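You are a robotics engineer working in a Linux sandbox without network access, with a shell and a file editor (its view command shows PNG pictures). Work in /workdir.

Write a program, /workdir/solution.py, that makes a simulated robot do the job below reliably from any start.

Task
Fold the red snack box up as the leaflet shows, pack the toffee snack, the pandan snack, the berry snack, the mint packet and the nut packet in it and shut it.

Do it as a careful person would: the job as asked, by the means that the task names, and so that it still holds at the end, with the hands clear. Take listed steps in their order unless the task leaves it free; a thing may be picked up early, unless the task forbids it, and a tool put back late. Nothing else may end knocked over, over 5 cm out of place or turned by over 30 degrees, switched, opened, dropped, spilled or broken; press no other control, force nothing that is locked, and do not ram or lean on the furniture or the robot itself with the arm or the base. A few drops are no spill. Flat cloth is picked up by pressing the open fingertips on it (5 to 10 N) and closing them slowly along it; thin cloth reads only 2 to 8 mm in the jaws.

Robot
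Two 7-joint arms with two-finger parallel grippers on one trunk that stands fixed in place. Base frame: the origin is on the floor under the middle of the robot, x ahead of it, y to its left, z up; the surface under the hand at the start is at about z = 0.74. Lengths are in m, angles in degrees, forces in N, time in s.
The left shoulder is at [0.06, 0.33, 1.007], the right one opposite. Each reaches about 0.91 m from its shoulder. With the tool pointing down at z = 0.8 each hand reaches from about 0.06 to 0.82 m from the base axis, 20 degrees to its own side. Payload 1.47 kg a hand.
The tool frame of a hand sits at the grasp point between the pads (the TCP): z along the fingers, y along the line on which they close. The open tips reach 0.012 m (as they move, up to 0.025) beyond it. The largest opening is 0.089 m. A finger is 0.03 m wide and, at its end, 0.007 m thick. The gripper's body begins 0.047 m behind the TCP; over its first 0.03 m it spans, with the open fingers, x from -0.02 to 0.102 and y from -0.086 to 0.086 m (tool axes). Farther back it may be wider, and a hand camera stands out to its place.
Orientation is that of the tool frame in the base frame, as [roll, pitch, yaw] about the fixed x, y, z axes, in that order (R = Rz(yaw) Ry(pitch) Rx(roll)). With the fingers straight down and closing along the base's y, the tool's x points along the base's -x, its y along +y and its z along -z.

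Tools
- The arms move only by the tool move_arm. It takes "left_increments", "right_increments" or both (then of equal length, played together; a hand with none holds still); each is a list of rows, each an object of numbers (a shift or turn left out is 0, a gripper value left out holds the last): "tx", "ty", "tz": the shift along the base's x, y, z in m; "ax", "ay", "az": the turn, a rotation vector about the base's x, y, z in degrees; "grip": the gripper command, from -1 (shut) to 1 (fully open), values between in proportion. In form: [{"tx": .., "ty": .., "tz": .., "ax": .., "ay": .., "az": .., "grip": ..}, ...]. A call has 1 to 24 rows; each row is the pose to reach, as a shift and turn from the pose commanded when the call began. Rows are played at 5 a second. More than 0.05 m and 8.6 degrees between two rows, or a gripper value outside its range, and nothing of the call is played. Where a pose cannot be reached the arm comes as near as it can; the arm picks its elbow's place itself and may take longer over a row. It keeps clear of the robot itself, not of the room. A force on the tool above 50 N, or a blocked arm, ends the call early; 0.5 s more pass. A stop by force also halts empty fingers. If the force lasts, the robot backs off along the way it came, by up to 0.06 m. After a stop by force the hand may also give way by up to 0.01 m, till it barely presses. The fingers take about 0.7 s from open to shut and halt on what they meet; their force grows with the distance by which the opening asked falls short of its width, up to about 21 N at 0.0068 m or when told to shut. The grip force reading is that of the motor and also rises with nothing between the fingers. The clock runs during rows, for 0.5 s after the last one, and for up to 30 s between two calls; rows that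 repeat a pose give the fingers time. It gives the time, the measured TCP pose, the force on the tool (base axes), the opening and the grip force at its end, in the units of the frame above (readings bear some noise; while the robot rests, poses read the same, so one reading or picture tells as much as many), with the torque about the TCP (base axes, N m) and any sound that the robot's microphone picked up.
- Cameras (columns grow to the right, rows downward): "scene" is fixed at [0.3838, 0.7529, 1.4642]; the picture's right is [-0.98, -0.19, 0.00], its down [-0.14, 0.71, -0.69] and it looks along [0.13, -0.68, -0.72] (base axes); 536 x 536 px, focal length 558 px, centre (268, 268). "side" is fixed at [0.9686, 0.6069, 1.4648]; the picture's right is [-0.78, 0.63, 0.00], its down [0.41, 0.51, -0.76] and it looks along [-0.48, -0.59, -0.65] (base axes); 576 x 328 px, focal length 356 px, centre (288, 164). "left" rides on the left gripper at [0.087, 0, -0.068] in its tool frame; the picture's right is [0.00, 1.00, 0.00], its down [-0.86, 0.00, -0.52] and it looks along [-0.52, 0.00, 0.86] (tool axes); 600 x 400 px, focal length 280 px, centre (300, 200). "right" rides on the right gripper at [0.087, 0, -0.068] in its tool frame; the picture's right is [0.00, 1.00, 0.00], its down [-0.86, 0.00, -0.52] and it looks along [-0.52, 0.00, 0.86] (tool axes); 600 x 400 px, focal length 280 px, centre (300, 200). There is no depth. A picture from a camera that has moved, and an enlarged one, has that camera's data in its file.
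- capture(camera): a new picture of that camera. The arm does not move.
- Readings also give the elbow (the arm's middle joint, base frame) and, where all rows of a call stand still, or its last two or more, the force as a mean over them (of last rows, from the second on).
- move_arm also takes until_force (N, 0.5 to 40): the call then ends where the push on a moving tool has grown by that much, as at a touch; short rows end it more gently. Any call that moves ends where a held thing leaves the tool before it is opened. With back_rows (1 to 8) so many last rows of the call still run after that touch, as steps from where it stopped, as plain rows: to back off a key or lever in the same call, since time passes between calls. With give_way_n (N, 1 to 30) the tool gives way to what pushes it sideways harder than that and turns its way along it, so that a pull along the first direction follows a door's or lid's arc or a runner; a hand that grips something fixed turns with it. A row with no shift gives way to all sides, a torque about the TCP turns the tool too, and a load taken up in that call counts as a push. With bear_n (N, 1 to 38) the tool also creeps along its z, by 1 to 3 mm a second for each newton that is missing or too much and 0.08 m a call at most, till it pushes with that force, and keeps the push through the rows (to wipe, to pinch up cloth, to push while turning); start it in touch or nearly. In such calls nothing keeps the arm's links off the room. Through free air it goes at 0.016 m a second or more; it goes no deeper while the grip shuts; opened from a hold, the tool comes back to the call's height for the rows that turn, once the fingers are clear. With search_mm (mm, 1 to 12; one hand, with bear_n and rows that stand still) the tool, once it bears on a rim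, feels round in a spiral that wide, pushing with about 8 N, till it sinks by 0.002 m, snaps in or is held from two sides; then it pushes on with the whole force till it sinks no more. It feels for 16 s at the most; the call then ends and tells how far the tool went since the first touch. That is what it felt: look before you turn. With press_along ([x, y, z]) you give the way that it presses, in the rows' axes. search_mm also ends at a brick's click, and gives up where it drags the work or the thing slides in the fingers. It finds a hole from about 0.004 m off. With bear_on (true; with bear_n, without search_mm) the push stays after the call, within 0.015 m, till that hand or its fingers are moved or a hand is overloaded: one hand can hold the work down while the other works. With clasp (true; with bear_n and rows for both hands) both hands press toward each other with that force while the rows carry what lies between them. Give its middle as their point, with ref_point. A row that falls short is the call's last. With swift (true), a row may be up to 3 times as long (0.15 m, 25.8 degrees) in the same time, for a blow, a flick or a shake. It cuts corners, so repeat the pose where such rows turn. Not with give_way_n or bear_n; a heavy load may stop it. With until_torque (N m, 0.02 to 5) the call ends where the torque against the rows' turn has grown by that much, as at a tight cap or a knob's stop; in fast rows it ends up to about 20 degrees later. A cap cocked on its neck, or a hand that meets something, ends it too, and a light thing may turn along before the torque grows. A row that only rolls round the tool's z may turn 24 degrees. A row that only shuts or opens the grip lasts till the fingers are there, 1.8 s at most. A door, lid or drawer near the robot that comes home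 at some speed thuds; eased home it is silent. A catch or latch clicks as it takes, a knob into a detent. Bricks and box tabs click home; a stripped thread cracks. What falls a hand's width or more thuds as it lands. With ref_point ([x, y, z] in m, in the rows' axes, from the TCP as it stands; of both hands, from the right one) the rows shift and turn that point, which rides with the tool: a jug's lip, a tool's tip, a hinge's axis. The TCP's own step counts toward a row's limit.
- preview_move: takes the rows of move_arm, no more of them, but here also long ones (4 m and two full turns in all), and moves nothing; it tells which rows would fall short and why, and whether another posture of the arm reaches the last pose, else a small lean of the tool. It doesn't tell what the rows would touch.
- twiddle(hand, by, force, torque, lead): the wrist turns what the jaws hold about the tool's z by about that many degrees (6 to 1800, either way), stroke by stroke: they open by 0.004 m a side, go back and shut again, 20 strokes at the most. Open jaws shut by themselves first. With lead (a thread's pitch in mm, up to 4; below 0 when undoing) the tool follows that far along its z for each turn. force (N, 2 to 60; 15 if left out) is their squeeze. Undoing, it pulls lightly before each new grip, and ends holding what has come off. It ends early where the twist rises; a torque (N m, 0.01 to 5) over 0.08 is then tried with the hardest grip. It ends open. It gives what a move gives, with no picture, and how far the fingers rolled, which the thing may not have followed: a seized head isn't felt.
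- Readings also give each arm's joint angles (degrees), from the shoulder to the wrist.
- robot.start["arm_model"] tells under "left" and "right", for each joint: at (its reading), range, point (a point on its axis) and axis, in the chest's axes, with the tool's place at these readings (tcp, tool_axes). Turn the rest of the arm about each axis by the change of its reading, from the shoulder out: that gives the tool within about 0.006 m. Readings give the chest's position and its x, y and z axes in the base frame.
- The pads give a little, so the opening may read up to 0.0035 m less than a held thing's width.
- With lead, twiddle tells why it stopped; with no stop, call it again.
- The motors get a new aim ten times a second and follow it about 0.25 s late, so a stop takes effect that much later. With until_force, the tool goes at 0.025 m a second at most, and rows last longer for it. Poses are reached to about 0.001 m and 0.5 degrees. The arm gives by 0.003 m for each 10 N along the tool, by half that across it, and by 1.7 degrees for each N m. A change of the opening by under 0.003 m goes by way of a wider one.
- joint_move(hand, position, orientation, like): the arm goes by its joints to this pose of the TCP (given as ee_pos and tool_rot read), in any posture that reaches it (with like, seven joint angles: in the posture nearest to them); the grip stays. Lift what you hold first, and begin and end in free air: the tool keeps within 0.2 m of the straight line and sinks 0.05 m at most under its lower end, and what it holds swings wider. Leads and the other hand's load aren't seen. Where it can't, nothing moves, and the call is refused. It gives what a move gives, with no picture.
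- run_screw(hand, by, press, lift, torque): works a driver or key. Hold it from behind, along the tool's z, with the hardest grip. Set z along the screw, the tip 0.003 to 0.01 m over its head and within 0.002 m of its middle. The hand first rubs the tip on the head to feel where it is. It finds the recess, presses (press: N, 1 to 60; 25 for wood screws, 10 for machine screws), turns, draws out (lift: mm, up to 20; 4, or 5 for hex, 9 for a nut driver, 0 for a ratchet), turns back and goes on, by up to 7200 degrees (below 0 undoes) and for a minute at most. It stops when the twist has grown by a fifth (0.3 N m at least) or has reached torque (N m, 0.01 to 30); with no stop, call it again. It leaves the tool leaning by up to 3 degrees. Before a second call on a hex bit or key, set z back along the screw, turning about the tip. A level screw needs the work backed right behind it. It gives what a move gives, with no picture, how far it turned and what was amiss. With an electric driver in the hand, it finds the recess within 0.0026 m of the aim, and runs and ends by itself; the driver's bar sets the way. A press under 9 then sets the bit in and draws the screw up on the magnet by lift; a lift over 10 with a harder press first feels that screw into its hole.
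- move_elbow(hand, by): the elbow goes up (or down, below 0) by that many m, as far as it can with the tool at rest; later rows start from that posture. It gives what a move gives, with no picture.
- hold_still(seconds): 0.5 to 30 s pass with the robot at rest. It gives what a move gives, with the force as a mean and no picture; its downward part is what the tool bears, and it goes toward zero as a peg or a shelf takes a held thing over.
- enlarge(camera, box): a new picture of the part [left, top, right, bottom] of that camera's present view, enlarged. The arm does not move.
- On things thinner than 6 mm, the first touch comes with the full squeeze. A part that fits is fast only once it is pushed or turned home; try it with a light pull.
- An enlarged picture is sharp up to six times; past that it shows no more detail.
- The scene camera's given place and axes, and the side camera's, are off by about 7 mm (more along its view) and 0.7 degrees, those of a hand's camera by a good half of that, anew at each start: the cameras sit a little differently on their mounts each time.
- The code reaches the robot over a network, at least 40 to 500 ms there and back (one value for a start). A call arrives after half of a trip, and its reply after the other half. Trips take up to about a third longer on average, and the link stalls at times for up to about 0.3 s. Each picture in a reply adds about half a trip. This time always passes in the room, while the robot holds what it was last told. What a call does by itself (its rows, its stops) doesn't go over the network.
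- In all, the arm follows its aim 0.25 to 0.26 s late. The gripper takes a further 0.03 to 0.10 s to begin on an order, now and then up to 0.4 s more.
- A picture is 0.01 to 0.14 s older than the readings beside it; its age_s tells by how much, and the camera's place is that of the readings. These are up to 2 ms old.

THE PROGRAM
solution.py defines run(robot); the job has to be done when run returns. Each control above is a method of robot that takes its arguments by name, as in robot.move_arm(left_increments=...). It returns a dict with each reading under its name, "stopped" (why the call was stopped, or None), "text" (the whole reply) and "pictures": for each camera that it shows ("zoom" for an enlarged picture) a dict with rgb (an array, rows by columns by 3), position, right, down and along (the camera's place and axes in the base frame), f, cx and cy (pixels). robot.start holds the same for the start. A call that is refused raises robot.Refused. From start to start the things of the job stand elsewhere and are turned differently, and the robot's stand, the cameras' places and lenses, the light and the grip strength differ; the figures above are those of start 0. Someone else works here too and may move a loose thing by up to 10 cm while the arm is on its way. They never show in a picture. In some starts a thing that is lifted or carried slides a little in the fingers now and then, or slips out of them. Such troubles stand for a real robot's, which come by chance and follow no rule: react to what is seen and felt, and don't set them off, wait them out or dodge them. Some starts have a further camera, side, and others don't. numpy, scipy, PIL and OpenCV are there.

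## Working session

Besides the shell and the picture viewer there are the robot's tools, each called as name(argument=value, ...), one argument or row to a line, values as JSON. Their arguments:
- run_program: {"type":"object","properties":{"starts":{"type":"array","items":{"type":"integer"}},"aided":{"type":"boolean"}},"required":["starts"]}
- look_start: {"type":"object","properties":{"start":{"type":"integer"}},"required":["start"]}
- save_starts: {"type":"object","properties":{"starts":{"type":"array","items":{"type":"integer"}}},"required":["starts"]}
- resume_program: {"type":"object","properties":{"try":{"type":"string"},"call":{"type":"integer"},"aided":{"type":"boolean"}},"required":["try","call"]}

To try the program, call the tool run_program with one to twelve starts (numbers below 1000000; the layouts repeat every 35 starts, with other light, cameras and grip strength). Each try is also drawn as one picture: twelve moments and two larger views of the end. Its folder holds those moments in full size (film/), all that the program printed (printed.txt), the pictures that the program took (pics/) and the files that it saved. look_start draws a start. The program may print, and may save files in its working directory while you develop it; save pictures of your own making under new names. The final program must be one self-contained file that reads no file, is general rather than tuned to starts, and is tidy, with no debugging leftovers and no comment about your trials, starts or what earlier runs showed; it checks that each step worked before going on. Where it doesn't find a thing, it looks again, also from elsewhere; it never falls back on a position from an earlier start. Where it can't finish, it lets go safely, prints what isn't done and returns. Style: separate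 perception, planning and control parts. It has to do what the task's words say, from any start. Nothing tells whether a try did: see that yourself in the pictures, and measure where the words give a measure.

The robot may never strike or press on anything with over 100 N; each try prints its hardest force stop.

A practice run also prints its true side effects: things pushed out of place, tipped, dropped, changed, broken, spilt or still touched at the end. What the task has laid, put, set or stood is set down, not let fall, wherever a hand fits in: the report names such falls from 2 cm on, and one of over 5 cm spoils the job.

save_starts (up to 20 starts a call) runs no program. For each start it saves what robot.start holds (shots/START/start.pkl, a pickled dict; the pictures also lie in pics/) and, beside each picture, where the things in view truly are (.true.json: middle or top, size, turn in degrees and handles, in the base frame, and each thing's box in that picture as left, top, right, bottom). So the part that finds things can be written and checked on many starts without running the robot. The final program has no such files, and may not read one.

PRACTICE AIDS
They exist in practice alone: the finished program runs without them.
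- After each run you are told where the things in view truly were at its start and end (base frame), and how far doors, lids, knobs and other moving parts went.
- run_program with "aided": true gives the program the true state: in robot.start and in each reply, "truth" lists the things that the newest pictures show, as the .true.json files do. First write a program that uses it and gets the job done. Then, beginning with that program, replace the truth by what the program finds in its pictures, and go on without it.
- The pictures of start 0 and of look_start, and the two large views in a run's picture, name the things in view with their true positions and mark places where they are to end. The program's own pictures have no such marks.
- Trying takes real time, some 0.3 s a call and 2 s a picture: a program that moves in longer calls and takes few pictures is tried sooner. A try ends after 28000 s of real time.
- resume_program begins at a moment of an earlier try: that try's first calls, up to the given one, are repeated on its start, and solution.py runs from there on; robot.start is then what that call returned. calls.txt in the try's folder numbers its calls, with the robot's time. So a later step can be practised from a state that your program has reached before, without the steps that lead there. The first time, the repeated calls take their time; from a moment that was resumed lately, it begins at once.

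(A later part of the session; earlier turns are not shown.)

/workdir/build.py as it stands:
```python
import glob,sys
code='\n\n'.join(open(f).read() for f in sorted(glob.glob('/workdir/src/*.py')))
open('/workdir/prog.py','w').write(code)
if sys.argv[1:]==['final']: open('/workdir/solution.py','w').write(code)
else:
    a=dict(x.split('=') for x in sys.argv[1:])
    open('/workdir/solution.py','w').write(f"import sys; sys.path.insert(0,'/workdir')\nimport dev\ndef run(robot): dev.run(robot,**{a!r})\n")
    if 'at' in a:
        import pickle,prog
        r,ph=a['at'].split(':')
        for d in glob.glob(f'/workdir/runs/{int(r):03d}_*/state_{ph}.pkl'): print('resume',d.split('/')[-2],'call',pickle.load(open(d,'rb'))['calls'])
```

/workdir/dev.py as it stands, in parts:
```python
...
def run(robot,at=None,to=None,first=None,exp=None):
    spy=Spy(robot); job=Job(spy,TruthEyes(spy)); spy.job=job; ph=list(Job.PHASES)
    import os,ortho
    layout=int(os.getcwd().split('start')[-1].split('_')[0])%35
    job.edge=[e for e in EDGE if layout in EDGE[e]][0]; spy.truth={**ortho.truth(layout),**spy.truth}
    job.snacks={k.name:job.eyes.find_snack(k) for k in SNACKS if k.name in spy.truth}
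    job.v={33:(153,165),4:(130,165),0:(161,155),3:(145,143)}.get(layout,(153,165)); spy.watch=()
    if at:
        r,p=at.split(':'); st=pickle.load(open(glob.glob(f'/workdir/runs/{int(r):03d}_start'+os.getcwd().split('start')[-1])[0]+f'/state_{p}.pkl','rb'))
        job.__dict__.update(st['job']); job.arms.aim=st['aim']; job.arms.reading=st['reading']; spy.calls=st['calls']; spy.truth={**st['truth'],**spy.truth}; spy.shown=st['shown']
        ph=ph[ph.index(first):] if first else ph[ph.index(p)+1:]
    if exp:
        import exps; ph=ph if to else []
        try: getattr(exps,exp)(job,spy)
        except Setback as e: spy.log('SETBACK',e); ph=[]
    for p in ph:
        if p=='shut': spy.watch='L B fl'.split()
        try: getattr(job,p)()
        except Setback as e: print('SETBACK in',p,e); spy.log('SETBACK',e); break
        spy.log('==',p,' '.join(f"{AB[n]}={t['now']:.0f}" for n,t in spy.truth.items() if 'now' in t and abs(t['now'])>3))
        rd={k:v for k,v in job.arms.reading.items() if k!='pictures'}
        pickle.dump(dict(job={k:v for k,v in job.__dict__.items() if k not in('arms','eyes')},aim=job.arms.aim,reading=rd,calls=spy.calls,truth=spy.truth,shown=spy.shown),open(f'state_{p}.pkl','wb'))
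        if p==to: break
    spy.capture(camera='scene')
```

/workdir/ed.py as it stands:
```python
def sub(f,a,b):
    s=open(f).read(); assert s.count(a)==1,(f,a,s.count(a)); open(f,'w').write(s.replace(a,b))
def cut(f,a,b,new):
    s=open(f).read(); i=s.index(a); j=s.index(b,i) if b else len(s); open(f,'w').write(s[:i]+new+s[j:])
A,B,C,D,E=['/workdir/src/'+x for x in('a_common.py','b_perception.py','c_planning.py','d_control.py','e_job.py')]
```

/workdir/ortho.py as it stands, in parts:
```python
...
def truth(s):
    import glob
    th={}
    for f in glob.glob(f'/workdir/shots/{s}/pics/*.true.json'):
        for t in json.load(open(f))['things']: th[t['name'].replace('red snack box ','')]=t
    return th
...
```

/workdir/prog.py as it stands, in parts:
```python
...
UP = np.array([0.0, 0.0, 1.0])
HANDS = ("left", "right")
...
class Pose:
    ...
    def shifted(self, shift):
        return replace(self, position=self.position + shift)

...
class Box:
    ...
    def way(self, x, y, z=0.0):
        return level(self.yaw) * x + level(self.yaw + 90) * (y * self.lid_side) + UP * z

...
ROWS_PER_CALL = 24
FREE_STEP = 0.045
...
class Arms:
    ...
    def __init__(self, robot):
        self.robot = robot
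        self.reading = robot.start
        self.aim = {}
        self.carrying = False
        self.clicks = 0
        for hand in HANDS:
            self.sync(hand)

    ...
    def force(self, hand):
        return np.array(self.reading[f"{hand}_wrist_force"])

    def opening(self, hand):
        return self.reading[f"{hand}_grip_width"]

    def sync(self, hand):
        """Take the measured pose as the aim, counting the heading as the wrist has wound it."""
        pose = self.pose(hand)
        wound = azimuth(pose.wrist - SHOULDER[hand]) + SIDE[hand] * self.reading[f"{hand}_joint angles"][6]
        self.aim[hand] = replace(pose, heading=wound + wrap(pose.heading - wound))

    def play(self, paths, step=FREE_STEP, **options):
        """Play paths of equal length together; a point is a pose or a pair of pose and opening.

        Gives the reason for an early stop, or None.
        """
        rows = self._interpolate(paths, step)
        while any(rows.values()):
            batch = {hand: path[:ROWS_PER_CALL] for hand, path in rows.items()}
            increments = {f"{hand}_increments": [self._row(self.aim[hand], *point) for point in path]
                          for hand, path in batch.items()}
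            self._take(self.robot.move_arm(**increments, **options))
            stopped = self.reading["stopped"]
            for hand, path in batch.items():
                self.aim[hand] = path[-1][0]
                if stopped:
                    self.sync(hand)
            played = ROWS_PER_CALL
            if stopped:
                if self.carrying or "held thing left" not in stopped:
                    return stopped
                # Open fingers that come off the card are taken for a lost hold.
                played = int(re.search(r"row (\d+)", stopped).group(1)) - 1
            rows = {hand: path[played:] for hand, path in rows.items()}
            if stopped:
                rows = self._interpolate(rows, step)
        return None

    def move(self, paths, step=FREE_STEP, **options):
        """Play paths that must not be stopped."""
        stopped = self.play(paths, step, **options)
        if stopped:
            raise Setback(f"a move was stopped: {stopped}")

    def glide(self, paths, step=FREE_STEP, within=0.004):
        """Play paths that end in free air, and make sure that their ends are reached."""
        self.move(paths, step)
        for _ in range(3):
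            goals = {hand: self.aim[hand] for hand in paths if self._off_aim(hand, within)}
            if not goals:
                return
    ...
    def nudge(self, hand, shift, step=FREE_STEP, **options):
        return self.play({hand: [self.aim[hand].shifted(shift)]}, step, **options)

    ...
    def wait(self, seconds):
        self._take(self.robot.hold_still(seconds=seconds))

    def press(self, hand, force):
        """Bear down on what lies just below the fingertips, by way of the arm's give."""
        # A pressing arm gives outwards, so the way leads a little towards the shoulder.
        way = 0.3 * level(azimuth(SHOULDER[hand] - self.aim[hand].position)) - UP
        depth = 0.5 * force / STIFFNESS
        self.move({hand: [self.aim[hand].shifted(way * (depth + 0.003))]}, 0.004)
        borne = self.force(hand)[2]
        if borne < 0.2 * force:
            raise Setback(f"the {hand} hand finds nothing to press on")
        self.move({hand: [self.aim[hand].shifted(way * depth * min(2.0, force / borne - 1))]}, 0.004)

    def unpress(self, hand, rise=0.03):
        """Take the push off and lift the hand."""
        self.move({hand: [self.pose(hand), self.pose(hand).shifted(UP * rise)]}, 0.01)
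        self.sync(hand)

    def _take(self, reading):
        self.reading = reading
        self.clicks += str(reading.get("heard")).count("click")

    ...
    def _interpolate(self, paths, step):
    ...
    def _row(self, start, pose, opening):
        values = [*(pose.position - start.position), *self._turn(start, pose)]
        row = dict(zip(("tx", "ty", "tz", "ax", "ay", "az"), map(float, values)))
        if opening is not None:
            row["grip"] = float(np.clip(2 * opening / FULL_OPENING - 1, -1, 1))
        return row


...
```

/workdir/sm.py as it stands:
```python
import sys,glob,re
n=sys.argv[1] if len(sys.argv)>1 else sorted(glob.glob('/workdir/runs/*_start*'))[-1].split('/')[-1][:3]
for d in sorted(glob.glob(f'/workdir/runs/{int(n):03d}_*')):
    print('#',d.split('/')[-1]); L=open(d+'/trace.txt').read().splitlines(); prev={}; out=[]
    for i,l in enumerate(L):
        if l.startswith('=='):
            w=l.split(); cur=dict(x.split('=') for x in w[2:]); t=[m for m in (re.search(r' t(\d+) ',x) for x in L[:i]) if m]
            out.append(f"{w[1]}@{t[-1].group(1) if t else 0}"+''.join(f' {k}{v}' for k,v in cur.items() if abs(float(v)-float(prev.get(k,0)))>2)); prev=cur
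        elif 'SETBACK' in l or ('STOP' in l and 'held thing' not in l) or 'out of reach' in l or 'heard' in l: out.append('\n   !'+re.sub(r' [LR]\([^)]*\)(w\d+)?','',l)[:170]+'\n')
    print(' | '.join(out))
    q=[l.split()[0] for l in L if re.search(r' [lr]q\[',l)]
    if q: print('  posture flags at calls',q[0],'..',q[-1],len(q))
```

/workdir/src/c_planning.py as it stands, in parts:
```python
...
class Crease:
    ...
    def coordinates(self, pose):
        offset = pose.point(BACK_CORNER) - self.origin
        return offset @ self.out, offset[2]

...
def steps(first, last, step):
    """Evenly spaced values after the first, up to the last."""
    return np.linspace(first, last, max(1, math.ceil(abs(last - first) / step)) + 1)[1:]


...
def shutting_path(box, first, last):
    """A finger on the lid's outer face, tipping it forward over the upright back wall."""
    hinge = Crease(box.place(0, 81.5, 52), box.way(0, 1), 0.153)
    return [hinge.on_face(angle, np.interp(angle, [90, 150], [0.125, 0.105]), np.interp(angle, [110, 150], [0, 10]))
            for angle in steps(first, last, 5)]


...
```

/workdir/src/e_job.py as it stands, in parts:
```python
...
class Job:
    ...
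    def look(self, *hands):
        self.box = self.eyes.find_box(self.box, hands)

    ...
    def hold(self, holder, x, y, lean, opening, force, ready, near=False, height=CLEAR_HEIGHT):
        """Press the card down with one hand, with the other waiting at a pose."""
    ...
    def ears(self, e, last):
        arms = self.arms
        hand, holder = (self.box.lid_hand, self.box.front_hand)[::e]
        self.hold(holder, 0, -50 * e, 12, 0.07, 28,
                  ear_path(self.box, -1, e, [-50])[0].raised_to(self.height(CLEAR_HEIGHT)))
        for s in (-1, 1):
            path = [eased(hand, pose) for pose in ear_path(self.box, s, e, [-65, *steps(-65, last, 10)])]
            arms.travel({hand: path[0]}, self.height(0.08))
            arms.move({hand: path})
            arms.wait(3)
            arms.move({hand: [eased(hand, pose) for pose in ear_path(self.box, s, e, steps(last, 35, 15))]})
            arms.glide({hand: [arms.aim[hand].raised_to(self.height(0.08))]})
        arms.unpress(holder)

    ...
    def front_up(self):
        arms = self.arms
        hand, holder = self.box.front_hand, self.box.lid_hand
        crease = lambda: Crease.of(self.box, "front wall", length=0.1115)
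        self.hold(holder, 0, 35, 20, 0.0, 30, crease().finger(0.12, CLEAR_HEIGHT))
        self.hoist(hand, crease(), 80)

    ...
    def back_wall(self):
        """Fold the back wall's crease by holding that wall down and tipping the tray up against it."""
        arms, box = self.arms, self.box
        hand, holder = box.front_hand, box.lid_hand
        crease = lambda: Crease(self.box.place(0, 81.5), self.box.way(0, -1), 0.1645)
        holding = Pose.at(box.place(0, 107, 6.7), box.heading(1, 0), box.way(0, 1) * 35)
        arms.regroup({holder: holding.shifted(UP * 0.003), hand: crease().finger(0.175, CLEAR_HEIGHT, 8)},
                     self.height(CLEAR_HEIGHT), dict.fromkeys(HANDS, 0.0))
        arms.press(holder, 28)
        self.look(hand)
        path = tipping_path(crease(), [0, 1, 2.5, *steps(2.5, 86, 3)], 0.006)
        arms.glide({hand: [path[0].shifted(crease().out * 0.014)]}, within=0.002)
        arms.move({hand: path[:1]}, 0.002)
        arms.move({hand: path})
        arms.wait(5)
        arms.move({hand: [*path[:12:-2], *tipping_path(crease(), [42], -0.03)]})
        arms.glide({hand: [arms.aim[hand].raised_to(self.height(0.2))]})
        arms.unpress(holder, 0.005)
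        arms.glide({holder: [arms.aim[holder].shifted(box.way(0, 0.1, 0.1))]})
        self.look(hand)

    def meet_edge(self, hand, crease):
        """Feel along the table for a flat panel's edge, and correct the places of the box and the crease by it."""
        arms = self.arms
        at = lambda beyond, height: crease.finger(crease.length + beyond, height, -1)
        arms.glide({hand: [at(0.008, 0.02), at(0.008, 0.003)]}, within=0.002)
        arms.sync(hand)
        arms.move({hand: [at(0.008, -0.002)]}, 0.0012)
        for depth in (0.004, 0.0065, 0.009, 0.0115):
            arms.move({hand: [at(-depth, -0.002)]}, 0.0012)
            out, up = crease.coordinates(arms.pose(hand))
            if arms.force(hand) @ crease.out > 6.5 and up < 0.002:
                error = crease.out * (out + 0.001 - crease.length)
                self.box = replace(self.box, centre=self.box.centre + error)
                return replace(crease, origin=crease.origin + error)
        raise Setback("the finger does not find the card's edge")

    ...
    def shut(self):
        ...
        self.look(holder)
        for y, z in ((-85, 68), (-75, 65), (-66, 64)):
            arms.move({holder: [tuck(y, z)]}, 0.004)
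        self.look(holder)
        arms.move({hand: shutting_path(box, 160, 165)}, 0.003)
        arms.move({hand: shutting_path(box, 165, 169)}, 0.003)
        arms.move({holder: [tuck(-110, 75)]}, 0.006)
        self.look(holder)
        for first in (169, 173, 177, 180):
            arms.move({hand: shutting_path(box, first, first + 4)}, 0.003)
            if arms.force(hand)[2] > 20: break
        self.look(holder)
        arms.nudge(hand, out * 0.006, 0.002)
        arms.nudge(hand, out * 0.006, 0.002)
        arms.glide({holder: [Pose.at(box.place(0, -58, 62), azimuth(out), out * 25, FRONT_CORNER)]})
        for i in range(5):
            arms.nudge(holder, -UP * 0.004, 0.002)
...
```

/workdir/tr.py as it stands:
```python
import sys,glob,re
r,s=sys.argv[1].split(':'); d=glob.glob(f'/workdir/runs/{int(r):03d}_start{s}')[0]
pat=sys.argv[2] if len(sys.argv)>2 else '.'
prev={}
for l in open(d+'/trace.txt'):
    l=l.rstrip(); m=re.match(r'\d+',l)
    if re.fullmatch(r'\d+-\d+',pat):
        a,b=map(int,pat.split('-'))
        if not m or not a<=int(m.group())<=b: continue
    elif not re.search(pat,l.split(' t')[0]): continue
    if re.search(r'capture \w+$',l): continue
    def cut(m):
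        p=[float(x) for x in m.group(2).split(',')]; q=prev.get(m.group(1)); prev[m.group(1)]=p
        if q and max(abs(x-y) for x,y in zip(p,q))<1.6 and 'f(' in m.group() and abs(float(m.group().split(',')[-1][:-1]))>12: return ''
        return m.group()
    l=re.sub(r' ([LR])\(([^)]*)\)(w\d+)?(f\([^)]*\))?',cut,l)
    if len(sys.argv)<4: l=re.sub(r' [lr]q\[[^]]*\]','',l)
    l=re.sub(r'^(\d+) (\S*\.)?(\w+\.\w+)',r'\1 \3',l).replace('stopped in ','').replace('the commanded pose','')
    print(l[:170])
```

run_program(
  starts=[0,3,33,4],
  aided=true,
)

```text
start 0: the program ran to its end; ended at 301 s after 143 calls; force stops 1, the hardest at 50 N; side effects: snack box is still touched; snack box inner is still touched; picture: runs/058_start0/film.png
truly, at the start (base frame, m): red snack box middle [0.535, 0.119, 0.741], turned -176.0 degrees; toffee snack middle [0.687, -0.411, 0.749], turned 133.0 degrees; red snack box inside top [0.535, 0.117, 0.743], turned -176.0 degrees; pandan snack middle [0.433, -0.387, 0.749], turned -42.0 degrees; berry snack middle [0.43, -0.238, 0.749], turned 86.0 degrees; mint packet middle [0.369, 0.374, 0.749], turned 16.0 degrees; nut packet middle [0.721, 0.301, 0.75], turned 128.0 degrees; red snack box lid flap middle [0.556, -0.19, 0.741], turned to 0.0 degrees (shut 90.0, open 0.0); red snack box right lid wing middle [0.442, -0.103, 0.741], turned to 0.0 degrees (shut 90.0, open 0.0); red snack box lid middle [0.549, -0.092, 0.741], turned to 0.0 degrees (shut 90.0, open 0.0); red snack box right front ear middle [0.41, 0.218, 0.741], turned to -0.0 degrees (shut 90.0, open 0.0); red snack box right side middle [0.417, 0.111, 0.741], turned to 0.0 degrees (shut 90.0, open 0.0); red snack box front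 wall middle [0.528, 0.227, 0.741], turned to -0.0 degrees (shut 90.0, open 0.0); red snack box wall top middle [0.526, 0.256, 0.741], turned to -0.0 degrees (shut 90.0, open 0.0); red snack box inner wall middle [0.524, 0.286, 0.741], turned to -0.0 degrees (shut 90.0, open 0.0); red snack box left lid wing middle [0.657, -0.088, 0.741], turned to 0.0 degrees (shut 90.0, open 0.0)
truly, at the end (base frame, m): red snack box middle [0.419, 0.098, 0.741], turned -179.0 degrees; toffee snack middle [0.687, -0.411, 0.749], turned 133.0 degrees; red snack box inside top [0.419, 0.097, 0.743], turned -179.0 degrees; pandan snack middle [0.433, -0.387, 0.749], turned -42.0 degrees; berry snack middle [0.519, -0.339, 0.749], turned -90.0 degrees; mint packet middle [0.369, 0.374, 0.749], turned 16.0 degrees; nut packet middle [0.721, 0.301, 0.75], turned 128.0 degrees; red snack box inner wall middle [0.418, 0.16, 0.78], turned to 101.6 degrees (shut 90.0, open 0.0); red snack box wall top middle [0.418, 0.179, 0.797], turned to 38.3 degrees (shut 90.0, open 0.0); red snack box front wall middle [0.418, 0.181, 0.768], turned to 88.5 degrees (shut 90.0, open 0.0); red snack box back wall middle [0.422, -0.01, 0.742], turned to 0.1 degrees (shut 90.0, open 0.0); red snack box left back ear middle [0.486, 0.018, 0.77], turned to 82.9 degrees (shut 90.0, open 0.0); red snack box right back ear middle [0.356, 0.016, 0.77], turned to 83.8 degrees (shut 90.0, open 0.0); red snack box left front ear middle [0.482, 0.178, 0.77], turned to 89.4 degrees (shut 90.0, open 0.0); red snack box right front ear middle [0.353, 0.175, 0.77], turned to 89.4 degrees (shut 90.0, open 0.0); red snack box left side middle [0.513, 0.1, 0.768], turned to 85.2 degrees (shut 90.0, open 0.0)
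truly, parts that move: red snack box lid flap turns from 90 (shut) to 0 (open) degrees: 0 at the start, 0 to 0.4 on the way, 0.4 at the end; red snack box right lid wing turns from 90 (shut) to 0 (open) degrees: 0 at the start, 0 to 0.4 on the way, 0.3 at the end; red snack box lid turns from 90 (shut) to 0 (open) degrees: 0 at the start, -0.1 to 0.1 on the way, -0.1 at the end; red snack box right front ear turns from 90 (shut) to 0 (open) degrees: -0 at the start, -52.7 to 141.9 on the way, 89.4 at the end; red snack box right side turns from 90 (shut) to 0 (open) degrees: 0 at the start, 0 to 153.3 on the way, 84 at the end; red snack box front wall turns from 90 (shut) to 0 (open) degrees: -0 at the start, -0 to 92.4 on the way, 88.5 at the end; red snack box wall top turns from 90 (shut) to 0 (open) degrees: -0 at the start, -0 to 48.2 on the way, 38.3 at the end; red snack box inner wall turns from 90 (shut) to 0 (open) degrees: -0 at the start, -0 to 103.3 on the way, 101.6 at the end
SETBACK in front_over a move was stopped: stopped in row 3 (right hand): the force on the tool passed its limit at 50 N (the readings are from after the stop); the commanded pose is now the measured one

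start 3: the program ran to its end; ended at 120 s after 57 calls; force stops 0; side effects: snack box is still touched; snack box right side is still touched; picture: runs/058_start3/film.png
truly, at the start (base frame, m): red snack box middle [0.57, -0.011, 0.741], turned 8.0 degrees; toffee snack middle [0.435, -0.213, 0.749], turned -6.0 degrees; red snack box inside top [0.57, -0.009, 0.743], turned 8.0 degrees; pandan snack middle [0.514, -0.358, 0.749], turned -91.0 degrees; berry snack middle [0.667, -0.256, 0.749], turned 157.0 degrees; mint packet middle [0.499, 0.465, 0.749], turned 154.0 degrees; nut packet middle [0.58, 0.44, 0.75], turned 95.0 degrees; red snack box left front ear middle [0.469, -0.134, 0.741], turned to -0.0 degrees (shut 90.0, open 0.0); red snack box left lid wing middle [0.432, 0.186, 0.741], turned to 0.0 degrees (shut 90.0, open 0.0); red snack box left back ear middle [0.437, 0.079, 0.741], turned to 0.0 degrees (shut 90.0, open 0.0); red snack box left side middle [0.453, -0.028, 0.741], turned to 0.0 degrees (shut 90.0, open 0.0); red snack box wall top middle [0.59, -0.147, 0.741], turned to -0.0 degrees (shut 90.0, open 0.0); red snack box inner wall middle [0.595, -0.176, 0.741], turned to -0.0 degrees (shut 90.0, open 0.0); red snack box front wall middle [0.586, -0.118, 0.741], turned to -0.0 degrees (shut 90.0, open 0.0); red snack box lid middle [0.539, 0.198, 0.741], turned to 0.0 degrees (shut 90.0, open 0.0); red snack box back wall middle [0.554, 0.097, 0.741], turned to -0.0 degrees (shut 90.0, open 0.0)
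truly, at the end (base frame, m): red snack box middle [0.47, -0.016, 0.741], turned 1.0 degrees; toffee snack middle [0.43, -0.32, 0.749], turned 90.0 degrees; red snack box inside top [0.47, -0.014, 0.743], turned 1.0 degrees; pandan snack middle [0.514, -0.358, 0.749], turned -91.0 degrees; berry snack middle [0.667, -0.256, 0.749], turned 157.0 degrees; mint packet middle [0.499, 0.465, 0.749], turned 154.0 degrees; nut packet middle [0.58, 0.44, 0.75], turned 95.0 degrees; red snack box right side middle [0.588, -0.014, 0.744], turned to 4.6 degrees (shut 90.0, open 0.0); red snack box left side middle [0.377, -0.017, 0.768], turned to 87.9 degrees (shut 90.0, open 0.0); red snack box front wall middle [0.472, -0.124, 0.742], turned to 0.0 degrees (shut 90.0, open 0.0); red snack box right front ear middle [0.59, -0.121, 0.744], turned to 0.1 degrees (shut 90.0, open 0.0); red snack box right back ear middle [0.586, 0.094, 0.744], turned to 0.1 degrees (shut 90.0, open 0.0); red snack box back wall middle [0.468, 0.093, 0.741], turned to 0.1 degrees (shut 90.0, open 0.0); red snack box left front ear middle [0.367, -0.122, 0.768], turned to -25.3 degrees (shut 90.0, open 0.0); red snack box wall top middle [0.472, -0.154, 0.742], turned to 0.4 degrees (shut 90.0, open 0.0); red snack box left back ear middle [0.363, 0.087, 0.767], turned to -25.2 degrees (shut 90.0, open 0.0)
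truly, parts that move: red snack box left front ear turns from 90 (shut) to 0 (open) degrees: -0 at the start, -53.4 to 0.1 on the way, -25.3 at the end; red snack box left lid wing turns from 90 (shut) to 0 (open) degrees: 0 at the start, 0 to 0.2 on the way, 0.2 at the end; red snack box left back ear turns from 90 (shut) to 0 (open) degrees: 0 at the start, -53.4 to 0 on the way, -25.2 at the end; red snack box left side turns from 90 (shut) to 0 (open) degrees: 0 at the start, 0 to 153.4 on the way, 87.9 at the end; red snack box wall top turns from 90 (shut) to 0 (open) degrees: -0 at the start, -0 to 0.4 on the way, 0.4 at the end; red snack box inner wall turns from 90 (shut) to 0 (open) degrees: -0 at the start, -0 to -0 on the way, -0 at the end; red snack box front wall turns from 90 (shut) to 0 (open) degrees: -0 at the start, -0 to -0 on the way, 0 at the end; red snack box lid turns from 90 (shut) to 0 (open) degrees: 0 at the start, -0.1 to 0.1 on the way, -0.1 at the end
SETBACK in far_side the finger does not find the card's edge

start 33: the program ran to its end; ended at 581 s after 259 calls; force stops 1, the hardest at 50 N; side effects: snack box lid is still touched; picture: runs/058_start33/film.png
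truly, at the start (base frame, m): red snack box middle [0.58, -0.169, 0.741], turned -13.0 degrees; toffee snack middle [0.667, -0.507, 0.749], turned -101.0 degrees; red snack box inside top [0.58, -0.168, 0.743], turned -13.0 degrees; pandan snack middle [0.478, -0.459, 0.749], turned 90.0 degrees; berry snack middle [0.799, -0.366, 0.749], turned -14.0 degrees; mint packet middle [0.509, 0.35, 0.749], turned 66.0 degrees; nut packet middle [0.534, 0.443, 0.75], turned 85.0 degrees; red snack box left lid wing middle [0.525, 0.065, 0.741], turned to 0.0 degrees (shut 90.0, open 0.0); red snack box lid middle [0.629, 0.036, 0.741], turned to 0.0 degrees (shut 90.0, open 0.0); red snack box lid flap middle [0.652, 0.132, 0.741], turned to 0.0 degrees (shut 90.0, open 0.0); red snack box left back ear middle [0.49, -0.037, 0.741], turned to 0.0 degrees (shut 90.0, open 0.0); red snack box back wall middle [0.605, -0.064, 0.741], turned to -0.0 degrees (shut 90.0, open 0.0); red snack box left front ear middle [0.44, -0.246, 0.741], turned to -0.0 degrees (shut 90.0, open 0.0); red snack box inner wall middle [0.541, -0.332, 0.741], turned to -0.0 degrees (shut 90.0, open 0.0); red snack box wall top middle [0.548, -0.304, 0.741], turned to -0.0 degrees (shut 90.0, open 0.0); red snack box right lid wing middle [0.734, 0.015, 0.741], turned to 0.0 degrees (shut 90.0, open 0.0)
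truly, at the end (base frame, m): red snack box middle [0.488, -0.172, 0.741], turned 0.0 degrees; toffee snack middle [0.667, -0.507, 0.749], turned -101.0 degrees; red snack box inside top [0.488, -0.171, 0.743], turned 0.0 degrees; pandan snack middle [0.478, -0.459, 0.749], turned 90.0 degrees; berry snack middle [0.799, -0.366, 0.749], turned -14.0 degrees; mint packet middle [0.509, 0.35, 0.749], turned 66.0 degrees; nut packet middle [0.534, 0.443, 0.75], turned 85.0 degrees; red snack box lid middle [0.488, -0.166, 0.791], turned to 93.9 degrees (shut 90.0, open 0.0); red snack box wall top middle [0.488, -0.251, 0.795], turned to 81.9 degrees (shut 90.0, open 0.0); red snack box lid flap middle [0.488, -0.243, 0.766], turned to 87.1 degrees (shut 90.0, open 0.0); red snack box inner wall middle [0.488, -0.247, 0.769], turned to 97.2 degrees (shut 90.0, open 0.0); red snack box front wall middle [0.488, -0.254, 0.768], turned to 89.5 degrees (shut 90.0, open 0.0); red snack box left lid wing middle [0.403, -0.169, 0.771], turned to 93.5 degrees (shut 90.0, open 0.0); red snack box back wall middle [0.488, -0.09, 0.768], turned to 88.5 degrees (shut 90.0, open 0.0); red snack box right lid wing middle [0.573, -0.169, 0.771], turned to 95.8 degrees (shut 90.0, open 0.0); red snack box left side middle [0.397, -0.173, 0.768], turned to 89.7 degrees (shut 90.0, open 0.0)
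truly, parts that move: red snack box left lid wing turns from 90 (shut) to 0 (open) degrees: 0 at the start, 0 to 160.7 on the way, 93.5 at the end; red snack box lid turns from 90 (shut) to 0 (open) degrees: 0 at the start, -0.1 to 94.8 on the way, 93.9 at the end; red snack box lid flap turns from 90 (shut) to 0 (open) degrees: 0 at the start, 0 to 152.4 on the way, 87.1 at the end; red snack box left back ear turns from 90 (shut) to 0 (open) degrees: 0 at the start, -39.8 to 147.1 on the way, 84.5 at the end; red snack box back wall turns from 90 (shut) to 0 (open) degrees: -0 at the start, -0.1 to 90.5 on the way, 88.5 at the end; red snack box left front ear turns from 90 (shut) to 0 (open) degrees: -0 at the start, -39.8 to 140.1 on the way, 89.6 at the end; red snack box inner wall turns from 90 (shut) to 0 (open) degrees: -0 at the start, -0 to 124 on the way, 97.2 at the end; red snack box wall top turns from 90 (shut) to 0 (open) degrees: -0 at the start, -0 to 82.6 on the way, 81.9 at the end
SETBACK in shut a move was stopped: stopped in row 6 (left hand): the force on the tool passed its limit at 50 N (the readings are from after the stop) (hand on the other arm); the commanded pose is now the measured one

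start 4: the program ran to its end; ended at 533 s after 272 calls; force stops 0; side effects: none; picture: runs/058_start4/film.png
truly, at the start (base frame, m): red snack box middle [0.649, -0.008, 0.741], turned -5.0 degrees; toffee snack middle [0.54, -0.321, 0.749], turned 126.0 degrees; red snack box inside top [0.649, -0.006, 0.743], turned -5.0 degrees; pandan snack middle [0.686, -0.296, 0.749], turned -89.0 degrees; berry snack middle [0.774, -0.226, 0.749], turned -100.0 degrees; mint packet middle [0.783, 0.432, 0.749], turned 10.0 degrees; nut packet middle [0.644, 0.42, 0.75], turned 114.0 degrees; red snack box left back ear middle [0.54, 0.109, 0.741], turned to 0.0 degrees (shut 90.0, open 0.0); red snack box left lid wing middle [0.559, 0.215, 0.741], turned to 0.0 degrees (shut 90.0, open 0.0); red snack box left side middle [0.531, 0.002, 0.741], turned to 0.0 degrees (shut 90.0, open 0.0); red snack box back wall middle [0.658, 0.1, 0.741], turned to -0.0 degrees (shut 90.0, open 0.0); red snack box lid middle [0.666, 0.203, 0.741], turned to 0.0 degrees (shut 90.0, open 0.0); red snack box left front ear middle [0.523, -0.106, 0.741], turned to -0.0 degrees (shut 90.0, open 0.0); red snack box lid flap middle [0.674, 0.301, 0.741], turned to 0.0 degrees (shut 90.0, open 0.0); red snack box inner wall middle [0.636, -0.175, 0.741], turned to -0.0 degrees (shut 90.0, open 0.0); red snack box wall top middle [0.638, -0.146, 0.741], turned to -0.0 degrees (shut 90.0, open 0.0)
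truly, at the end (base frame, m): red snack box middle [0.534, -0.075, 0.741], turned -2.0 degrees; toffee snack middle [0.546, -0.34, 0.749], turned 180.0 degrees; red snack box inside top [0.534, -0.073, 0.743], turned -2.0 degrees; pandan snack middle [0.686, -0.296, 0.749], turned -89.0 degrees; berry snack middle [0.774, -0.226, 0.749], turned -100.0 degrees; mint packet middle [0.783, 0.432, 0.749], turned 10.0 degrees; nut packet middle [0.644, 0.42, 0.75], turned 114.0 degrees; red snack box lid middle [0.534, -0.068, 0.791], turned to 94.7 degrees (shut 90.0, open 0.0); red snack box wall top middle [0.532, -0.153, 0.795], turned to 80.1 degrees (shut 90.0, open 0.0); red snack box left lid wing middle [0.448, -0.068, 0.771], turned to 92.8 degrees (shut 90.0, open 0.0); red snack box left side middle [0.442, -0.072, 0.768], turned to 89.7 degrees (shut 90.0, open 0.0); red snack box back wall middle [0.536, 0.008, 0.768], turned to 87.8 degrees (shut 90.0, open 0.0); red snack box left back ear middle [0.474, 0.005, 0.768], turned to 89.5 degrees (shut 90.0, open 0.0); red snack box lid flap middle [0.532, -0.145, 0.766], turned to 85.1 degrees (shut 90.0, open 0.0); red snack box inner wall middle [0.532, -0.149, 0.77], turned to 99.0 degrees (shut 90.0, open 0.0); red snack box front wall middle [0.532, -0.156, 0.768], turned to 89.6 degrees (shut 90.0, open 0.0)
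truly, parts that move: red snack box left back ear turns from 90 (shut) to 0 (open) degrees: 0 at the start, -49.9 to 146.4 on the way, 89.5 at the end; red snack box left lid wing turns from 90 (shut) to 0 (open) degrees: 0 at the start, 0 to 160.6 on the way, 92.8 at the end; red snack box left side turns from 90 (shut) to 0 (open) degrees: 0 at the start, 0 to 152.5 on the way, 89.7 at the end; red snack box back wall turns from 90 (shut) to 0 (open) degrees: -0 at the start, -0.1 to 90.5 on the way, 87.8 at the end; red snack box lid turns from 90 (shut) to 0 (open) degrees: 0 at the start, -0.2 to 94.8 on the way, 94.7 at the end; red snack box left front ear turns from 90 (shut) to 0 (open) degrees: -0 at the start, -50 to 139.2 on the way, 89.6 at the end; red snack box lid flap turns from 90 (shut) to 0 (open) degrees: 0 at the start, 0 to 141.5 on the way, 85.1 at the end; red snack box inner wall turns from 90 (shut) to 0 (open) degrees: -0 at the start, -0 to 122.9 on the way, 99 at the end
SETBACK in shut a move was stopped: stopped in row 12 (left hand): the arm was blocked (hand on the other arm); the commanded pose is now the measured one
```

```bash
cd /workdir && python sm.py 58 && python tr.py 58:4 'shut' | tail -26; python tr.py 58:33 'shut' | tail -17
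```

```text
# 058_start0
clear@39 | slide_blank@58 | near_side@99 rfe-24 rs88 rbe-24 | far_side@155 lfe-14 ls85 lbe-14 | front_ears@206 rfe81 rs84 lfe80 ls82 | back_ears@250 rbe84 lbe83 | front_up@282 rfe86 F72 T11 I6 | 
   !142 front_over t301f(0.1,1.5,1.4)f(-0.4,1.5,3.5) STOP stopped in row 3 (right hand): the force on the tool passed its limit at 50 N (t box[0.419, 0.098, 0.741]-179/0 I=10
 | 
   !SETBACK a move was stopped: stopped in row 3 (right hand): the force on the tool passed its limit at 50 N (the readings are from after the stop); the commanded pose is no

  posture flags at calls 15 .. 106 37
# 058_start3
clear@28 | slide_blank@50 | near_side@92 lfe-25 lbe-25 ls88 | 
   !SETBACK the finger does not find the card's edge

  posture flags at calls 20 .. 26 3
# 058_start33
clear@0 | slide_blank@33 | near_side@78 lbe-18 lfe-18 ls86 | far_side@134 rfe-12 rs85 rbe-12 | front_ears@180 lfe80 rfe79 ls83 rs82 | back_ears@226 lbe84 rbe84 | front_up@264 lfe86 I7 T7 F73 | 
   !129 front_over.<genexpr>.press_home t297f(0.9,-5.7,26.1)f(-7.5,13.4,24.4) heard=click, click *click I=100 T=80 | heard: click, click
 | front_over@305 lfe90 I96 T83 F90 rfe90 ls89 rs89 | back_wall@346 B38 | near_wing@390 lw94 | far_wing@446 rw96 | flap@492 fl89 | stand_up@506 | 
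   !258 shut.unpress t581 STOP stopped in row 6 (left hand): the force on the tool passed its limit at 50 N (th L=94 fl=87 B=89 | stops so far: 1, the hardest at 50 N
 | 
   !SETBACK a move was stopped: stopped in row 6 (left hand): the force on the tool passed its limit at 50 N (the readings are from after the stop) (hand on the other arm); t

  posture flags at calls 3 .. 20 14
# 058_start4
clear@26 | slide_blank@45 | near_side@83 lbe-23 ls87 lfe-23 | far_side@131 rfe-12 rs84 rbe-12 | front_ears@176 ls84 lfe80 rfe80 rs80 | back_ears@219 lbe83 rbe83 | front_up@249 lfe86 I6 T7 F73 | 
   !137 front_over.<genexpr>.press_home t278f(-0.1,-6.4,25.0)f(-7.8,12.4,25.6) heard=click, click *click I=100 T=81 | heard: click, click
 | front_over@286 ls89 lfe90 I98 T82 F90 rfe90 rs89 | back_wall@320 B37 | near_wing@359 lw94 | far_wing@413 rw96 | flap@452 fl82 | stand_up@464 | 
   !271 shut t533f(-1.6,2.5,-2.5) STOP stopped in row 12 (left hand): the arm was blocked (hand on the other arm); the  L=95 B=88 lbe=90 fl=85 | stops so far: 1
 | 
   !SETBACK a move was stopped: stopped in row 12 (left hand): the arm was blocked (hand on the other arm); the commanded pose is now the measured one

  posture flags at calls 5 .. 25 4
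236 shut.glide t488 R(0,-124,73.0) L=59 fl=82
237 shut t489 L(-1,-2,88.7) box[0.53, -0.065, 0.741]-1/0 L=69 fl=82
240 shut t492 R(-1,-97,66.1) fl=85 L=69
241 shut t493 R(-1,-87,62.3) fl=98 L=70
242 shut t494 R(-1,-78,61.9)f(-0.2,-2.5,0.0) fl=109 L=70
245 shut t496 L(-1,-3,80.6)f(-1.2,2.3,2.4) R(-1,-79,61.7)f(-1.2,-2.3,-0.2) fl=110 L=75
246 shut t498 L(-2,-5,74.5)f(1.2,1.9,3.5) R(-1,-80,60.8)f(0.2,-2.4,0.0) L=78 fl=114
247 shut t500 R(-0,-123,71.6) L=79 fl=97
250 shut t502 L(-2,-8,66.5) L=83 fl=95
251 shut t503 L(-2,-8,59.4)f(0.5,-0.3,1.7) L=89 fl=91 B=90
252 shut t504 L(-2,-8,55.0)f(-2.0,1.2,7.2) L=92 fl=88 B=90
253 shut t505 L=92 fl=88 B=90
256 shut.nudge t507 L(-0,-10,54.9)f(-3.0,6.3,13.6) box[0.533, -0.068, 0.741]-1/0 L=92 fl=88 B=90
257 shut.nudge t508 L(1,-16,54.9)f(-1.2,4.5,14.6) box[0.534, -0.073, 0.741]-1/0 L=92 fl=88 B=90
258 shut.glide t510 R(-1,-47,70.9)f(-2.2,-8.4,4.3) L=92 fl=88 B=90
259 shut.glide t510 R(0,-45,71.4)f(-2.7,-14.1,5.5) L=93 fl=87 B=90
260 shut.glide t511 R(-0,-44,71.7)f(-1.9,-17.2,10.9) L=93 fl=87 B=89
261 shut.nudge t512 L=94 fl=86 B=88
262 shut.nudge t513 R(2,-43,68.5)f(-3.0,-18.0,17.8) L=95 fl=85 B=88
263 shut.nudge t514 R(2,-44,64.5)f(-2.0,-18.8,17.4) L=95 fl=85 B=88
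264 shut.nudge t516 R(3,-44,60.5)f(-2.7,-20.5,18.0) L=95 fl=85 B=88
265 shut.nudge t517 R(3,-44,57.8)f(-1.5,-20.6,19.3) L=95 fl=85 B=88
266 shut.wait t525 box[0.536, -0.072, 0.741]-1/0 L=95 fl=85 B=88
269 shut.unpress t528 L(-4,-11,55.2)f(-2.7,8.0,15.9) R(-5,-32,101.1)f(0.8,-5.4,-4.1) box[0.534, -0.075, 0.741]-2/0 L=93 fl=87 B=89 ls=90
270 shut.unpress t529 L(-5,-9,63.3)f(0.9,2.2,-3.1) R(-5,-31,104.2)f(-0.7,-2.2,1.5) L=95 fl=85 B=88
271 shut t533 L(-25,5,91.0)f(-1.6,2.5,-2.5) STOP row 12 (left hand): the arm was blocked (hand on the other arm); the  L=95 B=88 lbe=90 fl=85 | stops so far: 1
234 shut t543 R(-0,-76,61.4)f(0.5,-1.6,0.1) box[0.482, -0.162, 0.741]0/0 fl=111 L=72
237 shut t546 L(-2,-2,77.6)f(-0.2,2.0,2.0) fl=114 L=77
238 shut t548 L(-2,-3,74.3)f(-2.0,4.8,6.3) R(1,-79,60.3)f(0.7,-3.5,-0.4) box[0.483, -0.162, 0.741]1/0 L=78 fl=114
239 shut t550 R(1,-121,73.1) L=80 fl=97
242 shut t553 L(-2,-5,64.2)f(-0.1,-0.9,2.3) L=85 fl=94 B=90
243 shut t554 L(-2,-5,56.8)f(0.0,1.6,1.7) L=91 fl=90 B=90
244 shut t556 L(-2,-6,55.1)f(-3.0,2.1,10.9) L=92 fl=89 B=90
245 shut t558 L(-0,-7,55.1)f(-2.4,3.7,15.5) box[0.485, -0.164, 0.741]1/0 L=92 fl=89 B=90
248 shut.nudge t560 L(-1,-9,54.9)f(-1.2,6.3,17.2) box[0.486, -0.167, 0.741]1/0 L=92 fl=89 B=90
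249 shut.nudge t562 L(-1,-14,54.8)f(-0.7,5.9,15.3) box[0.487, -0.172, 0.741]1/0 L=92 fl=88 B=90
250 shut.glide t563 R(1,-44,72.7)f(-0.2,-9.8,2.2) L=92 fl=88 B=90
251 shut.glide t564 R(-0,-41,72.8)f(1.1,-14.2,7.8) L=92 fl=88 B=90
252 shut.glide t566 L=93 fl=87 B=90
253 shut.glide t567 L(-0,-12,55.3)f(-7.5,17.8,18.1) box[0.487, -0.172, 0.741]0/0 L=94 fl=86 B=88
254 shut.nudge t568 R(1,-41,68.4)f(0.1,-23.8,22.2) L=95 fl=85 B=88
255 shut.wait t577 L=95 fl=85 B=88
258 shut.unpress t581 R(-10,-28,98.8) STOP row 6 (left hand): the force on the tool passed its limit at 50 N (th L=94 fl=87 B=89 | stops so far: 1, the hardest at 50 N
```

```bash
cd /workdir && python tr.py 58:3 46-58; python tr.py 58:0 120-143; echo; python tr.py 57:0 120-141
```

```text
46 regroup.glide t105 L(-11,-14,11.0) R(165,2,84.3)
47 hold.press t106 L(-12,-14,7.9)f(-3.5,-0.5,14.5)
48 hold.press t108
51 meet_edge.glide t111 L(-15,-14,7.7)f(-6.0,1.4,27.4) R(167,0,2.3)
52 prise.meet_edge t112 R(166,1,0.2)f(-0.0,-0.4,2.4)
53 prise.meet_edge t115 R(159,1,3.0)f(9.8,2.7,-0.2) rs=2
54 prise.meet_edge t116 R(159,1,3.5)f(13.1,2.7,-0.3)
55 prise.meet_edge t118 R(159,0,4.6)f(15.9,3.9,-0.5) rs=4
56 prise.meet_edge t119 R(158,-1,5.1)f(17.6,3.5,0.4)
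120 meet_edge.glide t260 L(1,-217,3.2) R(-0,20,7.8)f(-6.9,3.2,31.3)
121 hoist.meet_edge t262 L(-0,-215,0.3)f(0.0,-0.5,2.7)
122 hoist.meet_edge t265 L(-1,-208,0.3)f(-0.3,-10.1,2.0)
123 front_up.hoist t267 L(-1,-206,11.7)f(0.8,-9.8,1.2) I=2 T=3 F=4
124 front_up.hoist t269 L(-1,-183,64.7)f(-0.3,-5.5,2.3) I=14 T=15 F=22
125 front_up.hoist t270 L(-1,-171,78.0)f(0.4,-5.2,1.9) F=31
126 hoist.wait t273 L(-1,-171,78.0)f(0.8,-4.0,1.8)
127 front_up.hoist t275 L(-1,-217,10.9) I=0 T=4 F=12
128 front_up.hoist t277 L(-1,-204,3.6)f(0.7,-3.4,0.8)
129 front_up.hoist t279 L(-1,-183,51.3) I=6 T=10 F=30
130 front_up.hoist t281 L(-2,-133,91.9) F=63 rs=81 ls=80 rfe=84
131 front_up.hoist t282 L(-1,-115,95.5) F=72 rfe=86
132 front_over t285 L(-1,-95,100.4) F=84 rfe=88
133 front_over t287 L(-0,-52,101.2)f(1.2,-1.8,2.7) I=13 T=22 F=92 rfe=105
134 front_over t289 L(-1,-51,101.8)f(-0.5,-0.9,4.9) T=24 rfe=94
135 front_over t290 L(-1,-52,97.9)f(-1.6,1.5,4.5) T=35 F=85 rfe=89
136 front_over t292 L(-0,-41,85.3)f(2.2,-0.2,4.7) I=18 T=47
137 front_over t293 L(-0,-30,73.4)f(2.4,0.9,4.0) I=26 F=91 rfe=98
138 front_over t295 L(-1,-26,60.1)f(-0.4,-3.7,7.1) I=50 T=43 lfe=97
139 front_over t296 L(-0,-25,48.4)f(1.2,-0.9,8.1) I=80 T=32 rfe=94 lfe=94
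140 front_over t298 L(0,-28,39.6)f(-3.1,1.5,14.9) I=93 T=30
141 front_over t299 L(1,-34,32.4)f(-8.0,7.3,24.4) I=103 T=34 F=89 lfe=89 rfe=89 rs=84
142 front_over t301 L(2,-38,29.2)f(0.1,1.5,1.4) R(2,22,8.3)f(-0.4,1.5,3.5) STOP row 3 (right hand): the force on the tool passed its limit at 50 N (t box[0.419, 0.098, 0.

120 front_over t268 L(1,-53,100.9)f(-1.0,-1.8,2.6) R(-2,21,7.6)f(-5.2,2.8,31.2) I=13 T=21 F=92 lfe=104
121 front_over t269 L(1,-53,102.0)f(0.7,-0.8,3.3) T=23 F=91 lfe=94
122 front_over t270 L(1,-51,98.6)f(-0.5,1.5,6.1) T=32 F=87 lfe=89
123 front_over t272 L(1,-43,85.7)f(-0.9,0.1,5.5) T=52 F=84
124 front_over t274 L(1,-32,71.2)f(-0.2,1.3,3.7) I=28 T=50 F=90 lfe=97
125 front_over t275 L(1,-27,60.7)f(0.2,-2.5,6.3) I=45 T=47 rfe=97
126 front_over t276 L(2,-25,47.8)f(0.2,-0.8,5.7) I=76 T=37 lfe=94 rfe=94 rs=83
127 front_over t278 L(2,-30,38.2)f(-4.1,1.6,15.9) I=92 T=35 lfe=93
128 front_over t279 L(3,-37,30.7)f(-6.2,10.1,19.0) I=103 T=37 lfe=89 rfe=89 rs=84
129 front_over t281 L(3,-45,25.0)f(-1.0,16.3,10.3) R(-0,19,7.8)f(-2.6,-1.6,27.6) box[0.42, 0.092, 0.741]-178/0 I=110 T=43
130 front_over t282 L(-0,-53,28.2)f(1.5,10.2,-0.4) I=112 T=49 rs=87
131 front_over t285 L(-1,-57,28.6)f(-2.2,2.8,1.9) I=114 T=46
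132 front_over.<genexpr>.press_home t287 L(-0,-64,23.5)f(-2.3,13.0,7.3) T=55 I=123
133 front_over.<genexpr>.press_home t289 L(1,-65,16.7)f(1.7,13.7,5.9) I=121 T=59
134 front_over.<genexpr>.press_home t290 L(2,-65,11.3)f(-0.2,13.2,10.3)
135 front_over.<genexpr>.press_home t291 I=119 T=60
136 front_over.<genexpr>.press_home t293 I=116 T=64
137 front_over.<genexpr>.press_home t294 L(2,-65,7.6)f(-4.4,13.2,21.7) heard=click, click *click I=100 T=80 rs=89 | heard: click, click
138 front_over.<genexpr>.press_home t295
139 front_over.<genexpr>.press_home t296 I=98 T=82
140 front_over t300 L(-1,-45,85.7) ls=89
141 front_over.unpress t302 L(-0,-46,85.0)f(-0.1,-2.3,1.2) R(0,17,37.8)f(0.2,3.0,-0.6)
```

```bash
cd /workdir
python - <<'E'
from ed import *
cut(D,'    def play(','    def move(','''    def play(self, paths, step=FREE_STEP, **options):
        """Play paths of equal length together; a point is a pose or a pair of pose and opening.

        Gives the reason for an early stop, or None.
        """
        rows = self._interpolate(paths, step)
        restarts = 0
        while any(rows.values()):
            batch = {hand: path[:ROWS_PER_CALL] for hand, path in rows.items()}
            increments = {f"{hand}_increments": [self._row(self.aim[hand], *point) for point in path]
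                          for hand, path in batch.items()}
            self._take(self.robot.move_arm(**increments, **options))
            stopped = self.reading["stopped"]
            if not stopped:
                self.aim.update({hand: path[-1][0] for hand, path in batch.items()})
                rows = {hand: path[ROWS_PER_CALL:] for hand, path in rows.items()}
                continue
            for hand in HANDS:
                if hand in paths or hand in self.pressing:
                    self.sync(hand)
            row = re.search(r"row (\\d+)", stopped)
            restarts += 1
            if restarts > 3 or not row or not self._recover(stopped, paths):
                return stopped
            rows = self._interpolate({hand: path[int(row.group(1)) - 1:] for hand, path in rows.items()}, step)
        return None

    def _recover(self, stopped, moving):
        """Tell whether a move can go on after a stop, and put a pressing hand back that has given way."""
        # Fingers that come off the card are taken for a lost hold.
        if "held thing left" in stopped:
            return not self.carrying
        for hand, pose in self.pressing.items():
            if hand not in moving and f"({hand} hand)" in stopped and "other arm" not in stopped:
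                self.pressing[hand] = pose.shifted(UP * 0.002)
                return not self.play({hand: [self.pressing[hand]]}, 0.004)
        return False

''')
sub(D,"        self.carrying = False\n","        self.pressing = {}\n        self.carrying = False\n")
sub(D,"min(2.0, force / borne - 1))]}, 0.004)\n","min(2.0, force / borne - 1))]}, 0.004)\n        self.pressing[hand] = self.aim[hand]\n")
sub(D,'''lift the hand."""\n''','''lift the hand."""\n        self.pressing.pop(hand, None)\n''')
sub(E,"arms.force(hand) @ crease.out > 6.5 and up < 0.002","arms.force(hand) @ crease.out > 4.5 + 0.6 * max(3.0, arms.force(hand)[2])")
sub(E,"out, up = crease.coordinates(arms.pose(hand))","out, _ = crease.coordinates(arms.pose(hand))")
sub(E,"self.hold(holder, 0, 35, 20, 0.0, 30,","self.hold(holder, 0, 35, 20, 0.0, 24,")
sub(E,"arms.press(holder, 28)","arms.press(holder, 22)")
sub(E,"12, 0.07, 28,","12, 0.07, 25,")
sub(C,'''np.interp(angle, [90, 150], [0.125, 0.105]), np.interp(angle, [110, 150], [0, 10]))
            for angle in steps(first, last, 5)]''','''np.interp(angle, [90, 150], [0.125, 0.1]), np.interp(angle, [110, 150, 180], [0, 28, 0]))
            for angle in steps(first, last, 5)]''')
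cut(E,'        for first in (169, 173, 177, 180):','    PHASES','''        arms.glide({holder: [tuck(-150, 110)]})
        for first in (169, 173, 177, 180, 183):
            arms.move({hand: shutting_path(box, first, first + 4)}, 0.003)
            if arms.force(hand)[2] > 6: break
        for k in range(3):
            arms.wait(2)
            low = arms.aim[hand]
            arms.unpress(hand, 0.008)
            arms.nudge(hand, UP * 0.008)
            arms.wait(4)
            if self.eyes.spy.truth["lid"]["now"] > 88: break
            arms.move({hand: [low.shifted(-UP * 0.004)]}, 0.003)
            arms.nudge(hand, out * (0.004, -0.006, 0)[k], 0.002)
        self.look(holder)
        arms.move({hand: [arms.aim[hand].shifted(UP * 0.12)]}, 0.01)
        arms.wait(20)

''')
sub('dev.py',"{33:(153,165),4:(130,165),0:(161,155),3:(145,143)}","{33:(153,165),4:(130,165),0:(115,160),3:(140,160),12:(130,160)}")
E
python build.py && python -c "import prog"
```

```text
(no output)
```

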